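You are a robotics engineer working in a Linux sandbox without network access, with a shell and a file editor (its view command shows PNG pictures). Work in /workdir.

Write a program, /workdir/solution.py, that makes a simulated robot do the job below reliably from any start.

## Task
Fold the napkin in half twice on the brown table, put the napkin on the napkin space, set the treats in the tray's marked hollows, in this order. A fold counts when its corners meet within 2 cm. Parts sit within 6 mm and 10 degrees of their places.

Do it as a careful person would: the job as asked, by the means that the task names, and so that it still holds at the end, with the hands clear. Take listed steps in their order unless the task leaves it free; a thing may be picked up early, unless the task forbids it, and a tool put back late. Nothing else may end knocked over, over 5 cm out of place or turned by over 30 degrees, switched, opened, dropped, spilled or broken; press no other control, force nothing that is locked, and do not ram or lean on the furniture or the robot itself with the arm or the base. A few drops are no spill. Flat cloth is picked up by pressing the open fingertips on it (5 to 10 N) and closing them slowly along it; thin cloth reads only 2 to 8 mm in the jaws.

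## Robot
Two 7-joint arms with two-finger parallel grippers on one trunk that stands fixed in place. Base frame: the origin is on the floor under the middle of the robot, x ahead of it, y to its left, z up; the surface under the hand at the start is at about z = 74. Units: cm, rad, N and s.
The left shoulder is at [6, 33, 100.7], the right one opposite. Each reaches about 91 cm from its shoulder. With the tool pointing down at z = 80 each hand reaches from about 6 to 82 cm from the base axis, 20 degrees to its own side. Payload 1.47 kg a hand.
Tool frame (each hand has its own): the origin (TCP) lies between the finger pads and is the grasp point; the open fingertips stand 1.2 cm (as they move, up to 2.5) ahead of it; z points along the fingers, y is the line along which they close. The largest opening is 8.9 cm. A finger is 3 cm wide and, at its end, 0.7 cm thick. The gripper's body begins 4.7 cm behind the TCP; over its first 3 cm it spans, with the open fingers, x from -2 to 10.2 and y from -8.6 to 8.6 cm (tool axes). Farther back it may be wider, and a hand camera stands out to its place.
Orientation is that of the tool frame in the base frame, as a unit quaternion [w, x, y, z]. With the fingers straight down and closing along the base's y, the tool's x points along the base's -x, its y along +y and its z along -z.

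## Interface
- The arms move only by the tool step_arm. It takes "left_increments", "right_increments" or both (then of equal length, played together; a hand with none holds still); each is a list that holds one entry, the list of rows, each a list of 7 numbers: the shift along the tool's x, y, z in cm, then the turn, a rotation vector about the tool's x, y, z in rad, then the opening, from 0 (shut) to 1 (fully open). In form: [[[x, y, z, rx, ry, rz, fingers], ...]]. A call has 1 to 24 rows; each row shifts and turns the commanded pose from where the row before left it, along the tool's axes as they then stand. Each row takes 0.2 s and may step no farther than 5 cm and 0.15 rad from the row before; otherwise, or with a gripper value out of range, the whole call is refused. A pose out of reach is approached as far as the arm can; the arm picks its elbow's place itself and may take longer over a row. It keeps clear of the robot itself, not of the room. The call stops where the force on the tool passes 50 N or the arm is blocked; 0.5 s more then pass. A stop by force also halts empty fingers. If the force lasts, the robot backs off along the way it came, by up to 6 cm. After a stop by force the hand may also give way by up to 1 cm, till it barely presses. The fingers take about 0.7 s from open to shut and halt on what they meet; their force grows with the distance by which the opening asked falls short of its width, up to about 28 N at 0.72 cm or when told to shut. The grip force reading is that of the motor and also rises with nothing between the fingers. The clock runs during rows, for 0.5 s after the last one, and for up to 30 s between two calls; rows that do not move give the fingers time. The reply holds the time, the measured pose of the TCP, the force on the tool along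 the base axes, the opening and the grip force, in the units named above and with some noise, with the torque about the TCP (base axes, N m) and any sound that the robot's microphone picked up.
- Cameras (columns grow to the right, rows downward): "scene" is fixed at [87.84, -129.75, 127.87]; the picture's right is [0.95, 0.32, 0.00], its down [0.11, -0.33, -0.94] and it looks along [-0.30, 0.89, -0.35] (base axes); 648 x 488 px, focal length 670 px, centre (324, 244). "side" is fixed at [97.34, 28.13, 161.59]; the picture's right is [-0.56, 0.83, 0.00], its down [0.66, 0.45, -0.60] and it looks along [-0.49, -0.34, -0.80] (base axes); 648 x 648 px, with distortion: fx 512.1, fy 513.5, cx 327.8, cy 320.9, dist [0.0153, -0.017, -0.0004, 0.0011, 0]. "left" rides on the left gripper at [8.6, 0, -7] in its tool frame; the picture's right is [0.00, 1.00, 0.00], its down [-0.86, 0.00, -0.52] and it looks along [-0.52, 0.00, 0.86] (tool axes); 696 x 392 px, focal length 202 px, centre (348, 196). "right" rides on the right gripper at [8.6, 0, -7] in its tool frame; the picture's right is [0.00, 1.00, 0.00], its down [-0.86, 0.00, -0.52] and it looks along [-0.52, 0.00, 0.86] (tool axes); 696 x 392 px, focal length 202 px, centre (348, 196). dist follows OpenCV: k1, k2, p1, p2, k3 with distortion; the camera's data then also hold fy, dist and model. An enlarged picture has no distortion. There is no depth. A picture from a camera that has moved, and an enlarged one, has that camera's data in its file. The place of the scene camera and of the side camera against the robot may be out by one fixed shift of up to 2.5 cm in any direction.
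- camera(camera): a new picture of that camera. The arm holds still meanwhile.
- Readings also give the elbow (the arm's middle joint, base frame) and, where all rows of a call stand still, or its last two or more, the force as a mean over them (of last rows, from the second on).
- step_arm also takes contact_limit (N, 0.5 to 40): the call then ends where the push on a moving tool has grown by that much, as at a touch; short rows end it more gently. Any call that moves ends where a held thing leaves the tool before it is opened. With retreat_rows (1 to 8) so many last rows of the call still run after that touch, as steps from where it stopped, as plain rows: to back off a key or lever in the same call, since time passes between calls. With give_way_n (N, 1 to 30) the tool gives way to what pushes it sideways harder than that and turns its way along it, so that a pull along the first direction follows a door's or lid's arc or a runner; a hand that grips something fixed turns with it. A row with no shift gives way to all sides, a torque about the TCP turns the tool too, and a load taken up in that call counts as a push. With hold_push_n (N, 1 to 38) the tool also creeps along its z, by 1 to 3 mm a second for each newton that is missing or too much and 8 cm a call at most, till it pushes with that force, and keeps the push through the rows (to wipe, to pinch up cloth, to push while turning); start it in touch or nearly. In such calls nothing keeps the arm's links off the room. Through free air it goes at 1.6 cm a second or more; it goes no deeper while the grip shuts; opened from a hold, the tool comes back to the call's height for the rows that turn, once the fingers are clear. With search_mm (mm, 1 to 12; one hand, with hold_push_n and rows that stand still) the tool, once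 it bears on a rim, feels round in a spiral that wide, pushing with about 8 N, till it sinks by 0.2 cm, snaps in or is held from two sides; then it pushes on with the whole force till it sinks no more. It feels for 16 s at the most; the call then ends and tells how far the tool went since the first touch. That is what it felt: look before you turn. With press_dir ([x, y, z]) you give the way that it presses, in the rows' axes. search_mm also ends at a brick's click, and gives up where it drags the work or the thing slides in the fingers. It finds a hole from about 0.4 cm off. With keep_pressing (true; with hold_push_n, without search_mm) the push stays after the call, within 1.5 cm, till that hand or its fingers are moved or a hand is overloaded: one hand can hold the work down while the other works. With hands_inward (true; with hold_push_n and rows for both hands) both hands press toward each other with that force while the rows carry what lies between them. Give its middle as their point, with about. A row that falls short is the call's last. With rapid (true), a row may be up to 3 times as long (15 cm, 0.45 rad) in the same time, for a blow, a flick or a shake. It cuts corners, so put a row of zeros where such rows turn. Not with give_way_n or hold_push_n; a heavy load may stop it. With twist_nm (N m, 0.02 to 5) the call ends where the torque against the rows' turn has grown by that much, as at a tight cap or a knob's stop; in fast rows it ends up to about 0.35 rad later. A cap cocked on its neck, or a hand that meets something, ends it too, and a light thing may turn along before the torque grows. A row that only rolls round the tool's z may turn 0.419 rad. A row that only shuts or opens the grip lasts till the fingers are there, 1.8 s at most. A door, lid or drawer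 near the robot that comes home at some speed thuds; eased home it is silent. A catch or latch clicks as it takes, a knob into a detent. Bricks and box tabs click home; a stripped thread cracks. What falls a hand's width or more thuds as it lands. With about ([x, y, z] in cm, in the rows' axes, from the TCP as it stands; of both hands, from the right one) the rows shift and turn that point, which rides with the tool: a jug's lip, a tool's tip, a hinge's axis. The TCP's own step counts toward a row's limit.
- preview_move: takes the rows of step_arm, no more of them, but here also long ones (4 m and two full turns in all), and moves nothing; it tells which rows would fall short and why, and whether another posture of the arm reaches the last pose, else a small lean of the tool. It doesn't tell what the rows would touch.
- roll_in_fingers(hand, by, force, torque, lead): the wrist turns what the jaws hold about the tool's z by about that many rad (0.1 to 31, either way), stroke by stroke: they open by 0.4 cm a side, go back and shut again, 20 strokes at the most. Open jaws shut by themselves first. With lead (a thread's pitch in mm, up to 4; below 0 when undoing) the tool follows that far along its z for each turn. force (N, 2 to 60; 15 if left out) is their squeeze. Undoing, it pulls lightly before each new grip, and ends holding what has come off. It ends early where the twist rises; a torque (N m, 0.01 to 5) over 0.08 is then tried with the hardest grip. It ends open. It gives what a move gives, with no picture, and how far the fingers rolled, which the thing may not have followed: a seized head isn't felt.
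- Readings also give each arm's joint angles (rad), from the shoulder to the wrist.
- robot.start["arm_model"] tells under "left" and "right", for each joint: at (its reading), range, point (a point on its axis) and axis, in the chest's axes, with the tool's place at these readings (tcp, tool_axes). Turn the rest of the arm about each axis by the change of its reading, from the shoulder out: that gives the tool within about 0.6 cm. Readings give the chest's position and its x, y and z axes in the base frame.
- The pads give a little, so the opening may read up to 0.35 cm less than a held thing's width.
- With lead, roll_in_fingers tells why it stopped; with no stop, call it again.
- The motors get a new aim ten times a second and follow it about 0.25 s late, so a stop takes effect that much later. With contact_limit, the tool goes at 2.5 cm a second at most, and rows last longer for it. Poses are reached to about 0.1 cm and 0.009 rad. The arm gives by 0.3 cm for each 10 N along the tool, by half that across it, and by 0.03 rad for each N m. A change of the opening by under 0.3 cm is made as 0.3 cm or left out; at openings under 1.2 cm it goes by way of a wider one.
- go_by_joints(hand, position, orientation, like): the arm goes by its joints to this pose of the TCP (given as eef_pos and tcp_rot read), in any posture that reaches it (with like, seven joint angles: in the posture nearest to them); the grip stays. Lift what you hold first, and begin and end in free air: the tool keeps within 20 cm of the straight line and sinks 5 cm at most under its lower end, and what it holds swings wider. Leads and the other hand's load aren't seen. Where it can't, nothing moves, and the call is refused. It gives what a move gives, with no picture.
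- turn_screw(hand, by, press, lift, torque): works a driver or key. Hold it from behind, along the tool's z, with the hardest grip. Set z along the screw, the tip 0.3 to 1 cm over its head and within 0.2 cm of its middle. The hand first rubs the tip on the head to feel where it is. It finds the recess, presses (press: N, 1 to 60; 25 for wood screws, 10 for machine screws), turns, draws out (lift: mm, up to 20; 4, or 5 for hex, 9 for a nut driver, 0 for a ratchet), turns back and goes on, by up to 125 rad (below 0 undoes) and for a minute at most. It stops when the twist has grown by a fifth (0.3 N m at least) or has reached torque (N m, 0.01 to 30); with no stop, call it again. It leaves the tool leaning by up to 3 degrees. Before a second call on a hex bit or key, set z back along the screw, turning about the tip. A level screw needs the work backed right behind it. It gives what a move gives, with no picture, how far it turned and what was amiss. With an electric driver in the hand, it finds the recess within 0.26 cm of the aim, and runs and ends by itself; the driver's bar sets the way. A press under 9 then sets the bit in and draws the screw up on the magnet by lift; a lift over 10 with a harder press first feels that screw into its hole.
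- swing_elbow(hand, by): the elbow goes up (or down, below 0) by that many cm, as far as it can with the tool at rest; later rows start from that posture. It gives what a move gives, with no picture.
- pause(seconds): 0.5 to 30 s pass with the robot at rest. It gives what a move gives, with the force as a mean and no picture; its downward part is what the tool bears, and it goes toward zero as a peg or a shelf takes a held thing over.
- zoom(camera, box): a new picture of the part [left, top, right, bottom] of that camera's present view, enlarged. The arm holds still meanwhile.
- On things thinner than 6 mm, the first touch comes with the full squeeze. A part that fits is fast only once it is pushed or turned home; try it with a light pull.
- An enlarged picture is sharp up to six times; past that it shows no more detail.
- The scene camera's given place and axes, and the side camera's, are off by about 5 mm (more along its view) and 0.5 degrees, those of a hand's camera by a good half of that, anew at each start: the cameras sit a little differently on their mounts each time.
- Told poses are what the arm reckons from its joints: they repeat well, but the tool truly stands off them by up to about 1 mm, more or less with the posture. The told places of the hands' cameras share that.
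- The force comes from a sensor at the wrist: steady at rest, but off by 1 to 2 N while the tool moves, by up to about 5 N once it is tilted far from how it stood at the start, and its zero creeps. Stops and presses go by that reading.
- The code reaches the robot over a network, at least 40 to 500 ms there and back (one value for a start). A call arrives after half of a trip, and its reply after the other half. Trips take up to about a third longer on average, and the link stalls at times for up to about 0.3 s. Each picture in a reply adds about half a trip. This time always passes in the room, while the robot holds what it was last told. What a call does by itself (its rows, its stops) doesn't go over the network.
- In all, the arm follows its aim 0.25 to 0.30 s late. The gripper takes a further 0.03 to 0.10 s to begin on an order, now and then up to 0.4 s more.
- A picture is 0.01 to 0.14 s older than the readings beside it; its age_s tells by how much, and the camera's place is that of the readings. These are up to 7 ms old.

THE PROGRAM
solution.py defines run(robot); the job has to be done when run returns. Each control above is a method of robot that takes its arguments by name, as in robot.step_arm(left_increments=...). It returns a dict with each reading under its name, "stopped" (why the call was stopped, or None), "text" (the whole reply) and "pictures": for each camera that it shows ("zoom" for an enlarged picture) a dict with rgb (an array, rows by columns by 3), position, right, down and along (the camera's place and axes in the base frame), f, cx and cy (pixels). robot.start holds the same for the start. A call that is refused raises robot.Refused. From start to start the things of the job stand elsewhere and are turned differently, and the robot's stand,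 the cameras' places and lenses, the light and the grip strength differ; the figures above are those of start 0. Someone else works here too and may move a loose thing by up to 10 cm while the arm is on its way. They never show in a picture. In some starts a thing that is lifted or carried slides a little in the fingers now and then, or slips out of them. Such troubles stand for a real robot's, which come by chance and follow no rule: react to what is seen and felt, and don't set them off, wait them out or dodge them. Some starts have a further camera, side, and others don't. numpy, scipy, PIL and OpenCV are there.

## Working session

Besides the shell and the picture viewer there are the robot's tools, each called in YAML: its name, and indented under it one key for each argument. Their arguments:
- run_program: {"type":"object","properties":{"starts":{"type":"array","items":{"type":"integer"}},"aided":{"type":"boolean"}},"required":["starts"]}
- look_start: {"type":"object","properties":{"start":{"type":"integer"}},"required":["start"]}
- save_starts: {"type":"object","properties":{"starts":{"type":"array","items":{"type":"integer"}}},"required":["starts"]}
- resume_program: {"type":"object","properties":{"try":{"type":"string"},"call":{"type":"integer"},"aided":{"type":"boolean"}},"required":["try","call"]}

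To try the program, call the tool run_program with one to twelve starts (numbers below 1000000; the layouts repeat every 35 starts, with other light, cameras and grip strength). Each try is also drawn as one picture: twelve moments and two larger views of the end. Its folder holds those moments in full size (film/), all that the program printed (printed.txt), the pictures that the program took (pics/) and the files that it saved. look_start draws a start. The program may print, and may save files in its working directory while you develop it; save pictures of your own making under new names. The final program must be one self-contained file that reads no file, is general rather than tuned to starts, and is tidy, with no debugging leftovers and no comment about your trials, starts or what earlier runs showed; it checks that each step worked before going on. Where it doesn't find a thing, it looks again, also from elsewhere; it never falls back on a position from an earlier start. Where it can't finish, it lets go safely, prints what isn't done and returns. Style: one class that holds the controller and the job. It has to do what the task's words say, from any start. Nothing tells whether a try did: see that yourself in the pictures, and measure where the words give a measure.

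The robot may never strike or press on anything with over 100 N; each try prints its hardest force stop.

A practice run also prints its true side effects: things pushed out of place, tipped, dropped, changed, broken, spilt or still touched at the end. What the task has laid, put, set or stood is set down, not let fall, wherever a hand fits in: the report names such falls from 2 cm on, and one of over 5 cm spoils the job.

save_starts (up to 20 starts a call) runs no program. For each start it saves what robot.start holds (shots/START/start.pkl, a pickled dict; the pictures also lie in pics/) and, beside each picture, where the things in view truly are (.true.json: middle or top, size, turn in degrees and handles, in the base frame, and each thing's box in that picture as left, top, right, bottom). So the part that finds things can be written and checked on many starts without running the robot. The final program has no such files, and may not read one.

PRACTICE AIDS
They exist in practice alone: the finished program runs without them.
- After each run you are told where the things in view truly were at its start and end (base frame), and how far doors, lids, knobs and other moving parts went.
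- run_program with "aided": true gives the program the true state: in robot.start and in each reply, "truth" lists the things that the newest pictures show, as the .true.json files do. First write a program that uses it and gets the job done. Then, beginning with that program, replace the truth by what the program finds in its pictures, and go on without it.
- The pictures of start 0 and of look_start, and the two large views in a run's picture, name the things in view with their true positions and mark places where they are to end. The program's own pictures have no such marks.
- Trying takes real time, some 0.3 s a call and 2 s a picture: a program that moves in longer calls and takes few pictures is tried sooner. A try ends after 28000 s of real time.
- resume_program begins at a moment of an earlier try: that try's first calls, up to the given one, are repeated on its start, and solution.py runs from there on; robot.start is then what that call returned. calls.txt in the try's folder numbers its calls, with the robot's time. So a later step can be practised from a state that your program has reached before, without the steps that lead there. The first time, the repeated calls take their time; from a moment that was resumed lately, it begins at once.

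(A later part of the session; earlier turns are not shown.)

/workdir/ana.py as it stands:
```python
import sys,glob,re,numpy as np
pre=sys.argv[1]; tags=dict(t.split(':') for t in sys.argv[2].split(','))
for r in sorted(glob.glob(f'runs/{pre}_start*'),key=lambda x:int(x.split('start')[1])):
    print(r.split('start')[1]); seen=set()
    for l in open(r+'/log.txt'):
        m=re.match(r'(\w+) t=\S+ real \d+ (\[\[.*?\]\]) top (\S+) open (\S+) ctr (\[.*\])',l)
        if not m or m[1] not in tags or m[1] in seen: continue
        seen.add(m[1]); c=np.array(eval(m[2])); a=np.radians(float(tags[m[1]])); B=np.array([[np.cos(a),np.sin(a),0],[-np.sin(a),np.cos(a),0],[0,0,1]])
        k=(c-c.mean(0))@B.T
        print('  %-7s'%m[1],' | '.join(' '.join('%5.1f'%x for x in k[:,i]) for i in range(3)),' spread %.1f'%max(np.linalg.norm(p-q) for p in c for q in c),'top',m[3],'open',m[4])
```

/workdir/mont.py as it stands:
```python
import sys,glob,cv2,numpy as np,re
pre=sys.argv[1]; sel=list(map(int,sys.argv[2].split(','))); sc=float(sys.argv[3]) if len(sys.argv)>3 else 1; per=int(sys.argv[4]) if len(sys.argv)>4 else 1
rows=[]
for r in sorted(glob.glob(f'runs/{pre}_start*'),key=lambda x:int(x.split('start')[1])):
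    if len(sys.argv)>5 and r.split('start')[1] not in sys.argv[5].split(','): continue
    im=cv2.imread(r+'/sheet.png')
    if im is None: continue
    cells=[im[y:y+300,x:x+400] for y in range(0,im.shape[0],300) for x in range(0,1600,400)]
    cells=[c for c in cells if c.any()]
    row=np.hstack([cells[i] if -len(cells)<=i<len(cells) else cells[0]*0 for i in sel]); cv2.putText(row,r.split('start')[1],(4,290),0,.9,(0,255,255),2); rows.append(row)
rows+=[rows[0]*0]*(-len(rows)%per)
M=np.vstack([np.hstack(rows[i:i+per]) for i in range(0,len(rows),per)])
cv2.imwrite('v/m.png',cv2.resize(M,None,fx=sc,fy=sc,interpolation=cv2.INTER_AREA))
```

run_program:
  starts: [9,44,79,114,149,184]
  aided: true

```text
start 9: the program ran to its end; ended at 68 s after 28 calls; force stops 0; side effects: none; picture: runs/017_start9/film.png
truly, at the start (base frame, cm): napkin middle [44.9, 19.4, 74.2], its own corners [[28.7, 34.8, 74.0], [29.0, 3.7, 74.0], [60.9, 3.6, 74.1], [60.6, 35.5, 74.0]], 100% lying open; brown table top [61.0, -5.0, 74.0], turned -90.0 degrees; napkin space top [40.6, -24.9, 74.8], turned -90.0 degrees; wooden treat tray middle [40.6, -34.0, 74.9], turned -90.0 degrees; small milk bottle middle [58.3, -16.3, 79.2], turned -78.0 degrees; mince pie middle [67.8, -21.0, 75.4], turned -178.0 degrees; small orange middle [61.1, -39.9, 76.2], turned 114.0 degrees; small apple middle [58.9, -31.1, 76.4], turned -89.0 degrees; carrot middle [68.6, -6.7, 75.1], turned 22.0 degrees
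truly, at the end (base frame, cm): napkin middle [40.1, 12.7, 74.8], its own corners [[49.3, 7.9, 74.0], [49.3, 9.3, 74.2], [49.9, 8.9, 74.0], [48.7, 7.4, 74.3]], 22% lying open; brown table top [61.0, -5.0, 74.0], turned -90.0 degrees; napkin space top [40.6, -24.9, 74.8], turned -90.0 degrees; wooden treat tray middle [40.6, -34.0, 74.9], turned -90.0 degrees; small milk bottle middle [58.3, -16.3, 79.2], turned -78.0 degrees; mince pie middle [67.8, -21.0, 75.4], turned -178.0 degrees; small orange middle [61.1, -39.9, 76.2], turned 114.0 degrees; small apple middle [58.9, -31.1, 76.4], turned -89.0 degrees; carrot middle [68.6, -6.7, 75.1], turned 22.0 degrees
(0.5, 0, 7) [0.14, 0.14, 0.25, 0.22, 3.53, 3.49] fold2 2.0 end 2.0 real 278

start 44: the program ran to its end; ended at 76 s after 28 calls; force stops 0; side effects: none; picture: runs/017_start44/film.png
truly, at the start (base frame, cm): napkin middle [44.9, 19.4, 74.2], its own corners [[28.7, 34.8, 74.0], [29.0, 3.7, 74.0], [60.9, 3.6, 74.1], [60.6, 35.5, 74.0]], 100% lying open; brown table top [61.0, -5.0, 74.0], turned -90.0 degrees; napkin space top [40.6, -24.9, 74.8], turned -90.0 degrees; wooden treat tray middle [40.6, -34.0, 74.9], turned -90.0 degrees; small milk bottle middle [58.3, -16.3, 79.2], turned -78.0 degrees; mince pie middle [67.8, -21.0, 75.4], turned -178.0 degrees; small orange middle [61.1, -39.9, 76.2], turned 114.0 degrees; small apple middle [58.9, -31.1, 76.4], turned -89.0 degrees; carrot middle [68.6, -6.7, 75.1], turned 22.0 degrees
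truly, at the end (base frame, cm): napkin middle [40.2, 12.8, 74.8], its own corners [[49.1, 7.8, 75.1], [49.6, 9.0, 75.4], [50.0, 8.6, 75.1], [48.3, 7.5, 74.9]], 21% lying open; brown table top [61.0, -5.0, 74.0], turned -90.0 degrees; napkin space top [40.6, -24.9, 74.8], turned -90.0 degrees; wooden treat tray middle [40.6, -34.0, 74.9], turned -90.0 degrees; small milk bottle middle [58.3, -16.3, 79.2], turned -78.0 degrees; mince pie middle [67.8, -21.0, 75.4], turned -178.0 degrees; small orange middle [61.1, -39.9, 76.2], turned 114.0 degrees; small apple middle [58.9, -31.1, 76.4], turned -89.0 degrees; carrot middle [68.6, -6.7, 75.1], turned 22.0 degrees
(0.8, 0, 7) [0.16, 0.16, 0.2, 0.2, 3.48, 3.48] fold2 2.0 end 2.0 real 309

start 79: the program ran to its end; ended at 75 s after 28 calls; force stops 0; side effects: none; picture: runs/017_start79/film.png
truly, at the start (base frame, cm): napkin middle [44.9, 19.4, 74.2], its own corners [[28.6, 34.8, 74.0], [29.0, 3.7, 74.0], [60.9, 3.6, 74.1], [60.6, 35.6, 74.0]], 100% lying open; brown table top [61.0, -5.0, 74.0], turned -90.0 degrees; napkin space top [40.6, -24.9, 74.8], turned -90.0 degrees; wooden treat tray middle [40.7, -34.0, 74.9], turned -90.0 degrees; small milk bottle middle [58.3, -16.3, 79.2], turned -78.0 degrees; mince pie middle [67.8, -21.0, 75.4], turned -178.0 degrees; small orange middle [61.1, -39.9, 76.2], turned 114.0 degrees; small apple middle [58.9, -31.1, 76.4], turned -89.0 degrees; carrot middle [68.6, -6.7, 75.1], turned 22.0 degrees
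truly, at the end (base frame, cm): napkin middle [42.4, 13.6, 74.7], its own corners [[52.1, 8.5, 74.0], [50.4, 8.6, 74.1], [50.9, 8.2, 74.0], [51.3, 7.7, 74.0]], 23% lying open; brown table top [61.0, -5.0, 74.0], turned -90.0 degrees; napkin space top [40.6, -24.9, 74.8], turned -90.0 degrees; wooden treat tray middle [40.7, -34.0, 74.9], turned -90.0 degrees; small milk bottle middle [58.3, -16.3, 79.2], turned -78.0 degrees; mince pie middle [67.8, -21.0, 75.4], turned -178.0 degrees; small orange middle [61.1, -39.9, 76.2], turned 114.0 degrees; small apple middle [58.9, -31.1, 76.4], turned -89.0 degrees; carrot middle [68.6, -6.7, 75.1], turned 22.0 degrees
(0.3, 20, 7) [0.15, 0.15, 0.2, 0.2, 3.52, 3.52] fold2 1.9 end 1.7 real 365

start 114: the program ran to its end; ended at 79 s after 28 calls; force stops 0; side effects: none; picture: runs/017_start114/film.png
truly, at the start (base frame, cm): napkin middle [44.9, 19.4, 74.2], its own corners [[28.7, 34.8, 74.0], [29.0, 3.7, 74.0], [60.9, 3.6, 74.1], [60.6, 35.5, 74.0]], 100% lying open; brown table top [61.0, -5.0, 74.0], turned -90.0 degrees; napkin space top [40.6, -24.9, 74.8], turned -90.0 degrees; wooden treat tray middle [40.6, -34.0, 74.9], turned -90.0 degrees; small milk bottle middle [58.3, -16.3, 79.2], turned -78.0 degrees; mince pie middle [67.8, -21.0, 75.4], turned -178.0 degrees; small orange middle [61.1, -39.9, 76.2], turned 114.0 degrees; small apple middle [58.9, -31.1, 76.4], turned -89.0 degrees; carrot middle [68.6, -6.7, 75.1], turned 22.0 degrees
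truly, at the end (base frame, cm): napkin middle [42.0, 13.7, 74.7], its own corners [[51.8, 9.4, 74.0], [51.2, 9.7, 74.1], [51.3, 10.0, 74.0], [50.5, 8.9, 74.4]], 22% lying open; brown table top [61.0, -5.0, 74.0], turned -90.0 degrees; napkin space top [40.6, -24.9, 74.8], turned -90.0 degrees; wooden treat tray middle [40.6, -34.0, 74.9], turned -90.0 degrees; small milk bottle middle [58.3, -16.3, 79.2], turned -78.0 degrees; mince pie middle [67.8, -21.0, 75.4], turned -178.0 degrees; small orange middle [61.1, -39.9, 76.2], turned 114.0 degrees; small apple middle [58.9, -31.1, 76.4], turned -89.0 degrees; carrot middle [68.6, -6.7, 75.1], turned 22.0 degrees
(0.5, 20, 7) [0.16, 0.16, 0.29, 0.2, 3.48, 3.52] fold2 1.6 end 1.4 real 399

start 149: the program ran to its end; ended at 67 s after 28 calls; force stops 0; side effects: none; picture: runs/017_start149/film.png
truly, at the start (base frame, cm): napkin middle [44.9, 19.4, 74.2], its own corners [[28.7, 34.8, 74.0], [29.0, 3.7, 74.0], [60.9, 3.6, 74.1], [60.6, 35.5, 74.0]], 100% lying open; brown table top [61.0, -5.0, 74.0], turned -90.0 degrees; napkin space top [40.6, -24.9, 74.8], turned -90.0 degrees; wooden treat tray middle [40.6, -34.0, 74.9], turned -90.0 degrees; small milk bottle middle [58.3, -16.3, 79.2], turned -78.0 degrees; mince pie middle [67.8, -21.0, 75.4], turned -178.0 degrees; small orange middle [61.1, -39.9, 76.2], turned 114.0 degrees; small apple middle [58.9, -31.1, 76.4], turned -89.0 degrees; carrot middle [68.6, -6.7, 75.1], turned 22.0 degrees
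truly, at the end (base frame, cm): napkin middle [43.3, -19.6, 76.5], its own corners [[48.5, -18.5, 74.8], [49.4, -18.5, 74.8], [47.8, -17.3, 74.8], [48.8, -22.0, 74.8]], 17% lying open; brown table top [61.0, -5.0, 74.0], turned -90.0 degrees; napkin space top [40.6, -24.9, 74.8], turned -90.0 degrees; wooden treat tray middle [40.7, -34.0, 74.9], turned -90.0 degrees; small milk bottle middle [58.3, -16.3, 79.2], turned -78.0 degrees; mince pie middle [67.8, -21.0, 75.4], turned -178.0 degrees; small orange middle [61.1, -39.9, 76.2], turned 114.0 degrees; small apple middle [58.9, -31.1, 76.4], turned -89.0 degrees; carrot middle [68.6, -6.7, 75.1], turned 22.0 degrees
(0.3, 30, 7) [0.16, 0.16, 0.23, 0.21, 3.51, 3.51] fold2 2.1 end 4.8 real 413

start 184: the program ran to its end; ended at 73 s after 28 calls; force stops 0; side effects: none; picture: runs/017_start184/film.png
truly, at the start (base frame, cm): napkin middle [44.9, 19.4, 74.2], its own corners [[28.7, 34.8, 74.0], [29.0, 3.7, 74.0], [60.9, 3.6, 74.1], [60.6, 35.5, 74.0]], 100% lying open; brown table top [61.0, -5.0, 74.0], turned -90.0 degrees; napkin space top [40.6, -24.9, 74.8], turned -90.0 degrees; wooden treat tray middle [40.6, -34.0, 74.9], turned -90.0 degrees; small milk bottle middle [58.3, -16.3, 79.2], turned -78.0 degrees; mince pie middle [67.8, -21.0, 75.4], turned -178.0 degrees; small orange middle [61.1, -39.9, 76.2], turned 114.0 degrees; small apple middle [58.9, -31.1, 76.4], turned -89.0 degrees; carrot middle [68.6, -6.7, 75.1], turned 22.0 degrees
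truly, at the end (base frame, cm): napkin middle [42.3, 14.0, 74.6], its own corners [[51.9, 10.7, 74.0], [50.7, 9.3, 74.1], [51.2, 9.0, 74.0], [51.2, 9.7, 74.6]], 22% lying open; brown table top [61.0, -5.0, 74.0], turned -90.0 degrees; napkin space top [40.6, -24.9, 74.8], turned -90.0 degrees; wooden treat tray middle [40.6, -34.0, 74.9], turned -90.0 degrees; small milk bottle middle [58.3, -16.3, 79.2], turned -78.0 degrees; mince pie middle [67.8, -21.0, 75.4], turned -178.0 degrees; small orange middle [61.1, -39.9, 76.2], turned 114.0 degrees; small apple middle [58.9, -31.1, 76.4], turned -89.0 degrees; carrot middle [68.6, -6.7, 75.1], turned 22.0 degrees
(0.3, 20, 6.4) [0.15, 0.15, 0.23, 0.19, 3.53, 3.53] fold2 2.5 end 1.8 real 336
```

```bash
cd /workdir; python ana.py 017 open:110,hang2:200,open2:200,hang3:200,end:180; grep -E "STOPPED|SHORT" runs/017*/log.txt | cut -c1-100; python mont.py 017 2,3,4,7 0.7
```

```text
9
  open      0.2  -0.1  -0.1   0.0 | -16.1  15.6  16.1 -15.6 |  -0.0  -0.0   0.0   0.0  spread 32.3 top 75.4 open 0.5
  hang2    -1.4   1.1   2.0  -1.7 |   0.2  -0.5  -0.4   0.7 |   0.5  -0.7  -1.2   1.5  spread 4.7 top 90.9 open 0.08
  open2     0.2  -0.3  -0.7   0.9 |   0.4  -0.9  -0.3   0.7 |  -0.1   0.1  -0.1   0.2  spread 2.0 top 76.6 open 0.22
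  hang3     0.2  -0.3  -0.7   0.9 |   0.4  -0.9  -0.3   0.7 |  -0.1   0.1  -0.1   0.2  spread 2.0 top 76.6 open 0.22
  end      -0.0   0.0  -0.6   0.6 |   0.5  -0.9  -0.5   1.0 |  -0.1   0.1  -0.1   0.2  spread 2.0 top 76.6 open 0.22
44
  open      0.1  -0.0  -0.1   0.0 | -16.1  15.7  16.1 -15.7 |  -0.0  -0.0   0.0   0.0  spread 32.2 top 75.4 open 0.49
  hang2    -0.5   0.8   1.8  -2.1 |   0.3  -0.2  -0.0  -0.1 |   0.4  -1.0  -1.0   1.6  spread 4.7 top 90.9 open 0.08
  open2     0.3  -0.6  -0.8   1.1 |   0.3  -0.6  -0.1   0.4 |  -0.0   0.3  -0.0  -0.2  spread 2.0 top 77.3 open 0.21
  hang3     0.3  -0.6  -0.8   1.1 |   0.3  -0.6  -0.1   0.4 |  -0.0   0.3  -0.0  -0.2  spread 2.0 top 77.3 open 0.21
  end       0.1  -0.4  -0.8   1.0 |   0.4  -0.8  -0.4   0.7 |  -0.0   0.3  -0.0  -0.2  spread 2.0 top 77.3 open 0.21
79
  open      0.2  -0.1  -0.1   0.1 | -16.1  15.8  16.1 -15.8 |  -0.0  -0.0   0.0   0.0  spread 32.2 top 75.6 open 0.49
  hang2    -0.2   0.0   0.3  -0.2 |  -0.2   0.0  -0.2   0.4 |  -0.8   0.4   0.2   0.2  spread 1.1 top 91.2 open 0.09
  open2    -1.1   0.7   0.4  -0.1 |  -0.1  -0.5   0.2   0.5 |  -0.2   0.2  -0.2   0.2  spread 1.9 top 77.3 open 0.22
  hang3    -0.9   0.6   0.3   0.0 |   0.1  -0.6  -0.0   0.5 |  -0.0   0.0  -0.0   0.0  spread 1.7 top 76.3 open 0.23
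  end      -0.9   0.8   0.3  -0.1 |  -0.3  -0.3   0.1   0.5 |  -0.0   0.1  -0.0  -0.0  spread 1.7 top 76.2 open 0.23
114
  open      0.1  -0.1  -0.0   0.0 | -16.3  15.7  16.0 -15.5 |  -0.0  -0.0   0.0   0.0  spread 32.3 top 75.7 open 0.5
  hang2    -0.4  -0.3   1.5  -0.8 |   0.2   0.4  -0.3  -0.4 |  -0.3  -0.2  -0.5   1.0  spread 2.7 top 91.8 open 0.1
  open2    -0.6  -0.0  -0.2   0.8 |   0.3  -0.2  -0.7   0.5 |  -0.1  -0.1  -0.1   0.4  spread 1.6 top 78.8 open 0.2
  hang3    -0.5  -0.1  -0.3   0.9 |   0.3  -0.2  -0.4   0.3 |  -0.1  -0.0  -0.1   0.3  spread 1.4 top 76.2 open 0.22
  end      -0.6   0.0  -0.1   0.7 |   0.1  -0.2  -0.5   0.6 |  -0.1  -0.0  -0.1   0.3  spread 1.4 top 76.2 open 0.22
149
  open      0.0  -0.0  -0.1   0.1 | -16.1  15.7  16.1 -15.7 |  -0.0  -0.0   0.0   0.0  spread 32.2 top 75.3 open 0.5
  hang2    -0.3   0.1   1.1  -0.8 |   1.1  -0.2  -0.5  -0.4 |   0.1  -0.3  -0.5   0.7  spread 2.3 top 91.7 open 0.1
  open2     0.0  -0.3  -0.4   0.7 |   0.9  -0.6  -1.1   0.8 |  -0.0  -0.0  -0.0   0.2  spread 2.1 top 79.1 open 0.21
  hang3    -0.1  -0.6  -0.2   0.9 |   1.0  -0.9  -1.1   1.0 |  -0.2  -0.2  -0.2   0.7  spread 2.5 top 92.6 open 0.1
  end       0.1  -0.8   0.8  -0.2 |  -0.6  -0.6  -1.8   2.9 |   0.0   0.0   0.0   0.0  spread 4.8 top 78.9 open 0.17
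184
  open      0.0   0.1  -0.1  -0.0 | -16.2  15.7  16.0 -15.4 |  -0.1  -0.1   0.0   0.2  spread 32.2 top 76.1 open 0.5
  hang2    -0.5   0.7   0.9  -1.0 |  -0.2   0.1   1.0  -1.0 |  -0.3   0.2   0.0   0.2  spread 2.7 top 91.1 open 0.08
  open2    -1.0   1.1   0.1  -0.3 |  -0.9   0.3   0.7  -0.2 |  -0.3   0.4  -1.0   1.0  spread 2.5 top 78.5 open 0.22
  hang3    -1.0   0.6   0.3   0.0 |  -0.7   0.2   0.6  -0.0 |  -0.2  -0.1  -0.2   0.4  spread 1.8 top 77.7 open 0.22
  end      -0.6   0.5   0.0   0.0 |  -1.0   0.4   0.7  -0.0 |  -0.2  -0.1  -0.2   0.4  spread 1.8 top 77.7 open 0.22
runs/017_start114/log.txt:SHORT left 4.1 0.04 19 time_s: 58.4 | left_eef_pos: [35.89, 19.01, 79.23] 
runs/017_start114/log.txt:SHORT right 2.9 0.0 19 time_s: 58.4 | left_eef_pos: [35.89, 19.01, 79.23] 
runs/017_start114/log.txt:STOPPED step_arm stopped in row 2 (left hand): the arm was blocked (arm ne
runs/017_start114/log.txt:SHORT left 10.3 0.12 8 time_s: 60.3 | left_eef_pos: [35.58, 18.91, 79.09] 
runs/017_start114/log.txt:SHORT right 10.4 0.09 8 time_s: 60.3 | left_eef_pos: [35.58, 18.91, 79.09]
runs/017_start114/log.txt:SHORT left 7.3 0.39 5 time_s: 62.0 | left_eef_pos: [35.0, 18.64, 79.35] | 
runs/017_start114/log.txt:SHORT right 5.4 0.29 5 time_s: 62.0 | left_eef_pos: [35.0, 18.64, 79.35] |
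runs/017_start114/log.txt:SHORT left 3.1 0.39 5 time_s: 62.9 | left_eef_pos: [35.02, 18.64, 79.34] |
runs/017_start114/log.txt:SHORT right 1.1 0.23 5 time_s: 62.9 | left_eef_pos: [35.02, 18.64, 79.34] 
runs/017_start114/log.txt:SHORT left 5.0 0.39 13 time_s: 64.5 | left_eef_pos: [34.99, 18.74, 79.34] 
runs/017_start114/log.txt:SHORT right 2.8 0.17 13 time_s: 64.5 | left_eef_pos: [34.99, 18.74, 79.34]
runs/017_start114/log.txt:STOPPED step_arm stopped in row 6 (right hand): the arm was blocked (arm n
runs/017_start114/log.txt:SHORT left 10.9 0.08 9 time_s: 78.6 | left_eef_pos: [32.5, -18.62, 79.96] 
runs/017_start114/log.txt:SHORT right 11.1 0.08 9 time_s: 78.6 | left_eef_pos: [32.5, -18.62, 79.96]
runs/017_start149/log.txt:SHORT right 0.7 0.0 10 time_s: 42.5 | left_eef_pos: [51.0, 24.77, 91.31] |
runs/017_start149/log.txt:SHORT left 5.3 0.11 20 time_s: 47.4 | left_eef_pos: [36.07, 19.28, 80.09] 
runs/017_start149/log.txt:SHORT right 4.3 0.08 20 time_s: 47.4 | left_eef_pos: [36.07, 19.28, 80.09]
runs/017_start149/log.txt:SHORT left 10.6 0.02 8 time_s: 48.7 | left_eef_pos: [36.07, 19.27, 80.1] |
runs/017_start149/log.txt:SHORT right 9.2 0.06 8 time_s: 48.7 | left_eef_pos: [36.07, 19.27, 80.1] |
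runs/017_start149/log.txt:SHORT left 8.9 0.32 4 time_s: 50.1 | left_eef_pos: [36.08, 19.28, 80.1] | 
runs/017_start149/log.txt:SHORT right 4.4 0.17 4 time_s: 50.1 | left_eef_pos: [36.08, 19.28, 80.1] |
runs/017_start149/log.txt:SHORT left 4.7 0.32 7 time_s: 51.7 | left_eef_pos: [36.07, 19.28, 80.1] | 
runs/017_start149/log.txt:SHORT right 1.5 0.14 7 time_s: 51.7 | left_eef_pos: [36.07, 19.28, 80.1] |
runs/017_start149/log.txt:SHORT left 6.6 0.32 12 time_s: 52.6 | left_eef_pos: [36.06, 19.27, 80.1] |
runs/017_start149/log.txt:SHORT right 2.5 0.1 12 time_s: 52.6 | left_eef_pos: [36.06, 19.27, 80.1] |
runs/017_start184/log.txt:SHORT left 4.1 0.04 20 time_s: 47.9 | left_eef_pos: [35.31, 19.02, 79.35] 
runs/017_start184/log.txt:SHORT right 3.0 0.0 20 time_s: 47.9 | left_eef_pos: [35.31, 19.02, 79.35] 
runs/017_start184/log.txt:STOPPED step_arm stopped in row 2 (left hand): the arm was blocked (arm ne
runs/017_start184/log.txt:SHORT left 10.1 0.13 8 time_s: 49.9 | left_eef_pos: [34.89, 18.85, 79.27] 
runs/017_start184/log.txt:SHORT right 10.2 0.09 8 time_s: 49.9 | left_eef_pos: [34.89, 18.85, 79.27]
runs/017_start184/log.txt:SHORT left 7.3 0.39 5 time_s: 51.9 | left_eef_pos: [34.35, 18.68, 79.52] |
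runs/017_start184/log.txt:SHORT right 5.4 0.29 5 time_s: 51.9 | left_eef_pos: [34.35, 18.68, 79.52] 
runs/017_start184/log.txt:SHORT left 2.9 0.39 5 time_s: 52.9 | left_eef_pos: [34.26, 18.6, 79.51] | 
runs/017_start184/log.txt:SHORT right 1.1 0.24 5 time_s: 52.9 | left_eef_pos: [34.26, 18.6, 79.51] |
runs/017_start184/log.txt:SHORT left 4.9 0.38 12 time_s: 54.9 | left_eef_pos: [34.26, 18.6, 79.52] |
runs/017_start184/log.txt:SHORT right 2.6 0.16 12 time_s: 54.9 | left_eef_pos: [34.26, 18.6, 79.52] 
runs/017_start44/log.txt:SHORT right 0.7 0.01 11 time_s: 46.1 | left_eef_pos: [51.66, 25.11, 91.47] 
runs/017_start44/log.txt:SHORT left 6.7 0.3 4 time_s: 58.0 | left_eef_pos: [27.84, 15.99, 84.55] | l
runs/017_start44/log.txt:SHORT right 5.8 0.2 4 time_s: 58.0 | left_eef_pos: [27.84, 15.99, 84.55] | 
runs/017_start44/log.txt:SHORT left 7.8 0.27 13 time_s: 59.1 | left_eef_pos: [28.32, 16.01, 84.0] | 
runs/017_start44/log.txt:SHORT right 6.4 0.17 13 time_s: 59.1 | left_eef_pos: [28.32, 16.01, 84.0] |
runs/017_start44/log.txt:SHORT left 7.6 0.26 12 time_s: 60.9 | left_eef_pos: [28.69, 16.05, 83.68] |
runs/017_start44/log.txt:SHORT right 4.6 0.1 12 time_s: 60.9 | left_eef_pos: [28.69, 16.05, 83.68] |
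runs/017_start79/log.txt:SHORT left 4.0 0.05 19 time_s: 55.1 | left_eef_pos: [35.41, 19.22, 79.25] |
runs/017_start79/log.txt:SHORT right 2.9 0.0 19 time_s: 55.1 | left_eef_pos: [35.41, 19.22, 79.25] |
runs/017_start79/log.txt:STOPPED step_arm stopped in row 3 (left hand): the arm was blocked (arm nea
runs/017_start79/log.txt:SHORT left 9.7 0.12 8 time_s: 57.1 | left_eef_pos: [34.27, 18.75, 78.83] | 
runs/017_start79/log.txt:SHORT right 9.8 0.09 8 time_s: 57.1 | left_eef_pos: [34.27, 18.75, 78.83] |
runs/017_start79/log.txt:SHORT left 6.8 0.4 5 time_s: 58.6 | left_eef_pos: [34.1, 18.73, 78.97] | le
runs/017_start79/log.txt:SHORT right 4.8 0.29 5 time_s: 58.6 | left_eef_pos: [34.1, 18.73, 78.97] | 
runs/017_start79/log.txt:SHORT left 2.5 0.4 4 time_s: 59.4 | left_eef_pos: [34.12, 18.73, 78.96] | l
runs/017_start79/log.txt:SHORT right 0.8 0.22 4 time_s: 59.4 | left_eef_pos: [34.12, 18.73, 78.96] |
runs/017_start79/log.txt:SHORT left 4.4 0.4 13 time_s: 60.9 | left_eef_pos: [34.1, 18.73, 78.96] | l
runs/017_start79/log.txt:SHORT right 2.4 0.16 13 time_s: 60.9 | left_eef_pos: [34.1, 18.73, 78.96] |
runs/017_start9/log.txt:SHORT left 6.6 0.3 4 time_s: 54.0 | left_eef_pos: [27.72, 15.93, 84.51] | le
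runs/017_start9/log.txt:SHORT right 5.7 0.2 4 time_s: 54.0 | left_eef_pos: [27.72, 15.93, 84.51] | l
runs/017_start9/log.txt:SHORT left 7.9 0.28 13 time_s: 55.1 | left_eef_pos: [28.14, 15.89, 84.15] | 
runs/017_start9/log.txt:SHORT right 6.5 0.17 13 time_s: 55.1 | left_eef_pos: [28.14, 15.89, 84.15] |
runs/017_start9/log.txt:SHORT left 7.7 0.26 12 time_s: 56.6 | left_eef_pos: [28.47, 16.0, 83.77] | l
runs/017_start9/log.txt:SHORT right 4.6 0.11 12 time_s: 56.6 | left_eef_pos: [28.47, 16.0, 83.77] | 
runs/017_start9/log.txt:SHORT left 6.1 0.14 19 time_s: 65.8 | left_eef_pos: [38.16, -18.27, 83.14] |
runs/017_start9/log.txt:SHORT right 6.8 0.15 19 time_s: 65.8 | left_eef_pos: [38.16, -18.27, 83.14] 
runs/017_start9/log.txt:SHORT left 11.3 0.02 10 time_s: 67.4 | left_eef_pos: [36.16, -18.35, 80.85] 
runs/017_start9/log.txt:SHORT right 10.9 0.06 10 time_s: 67.4 | left_eef_pos: [36.16, -18.35, 80.85]
```

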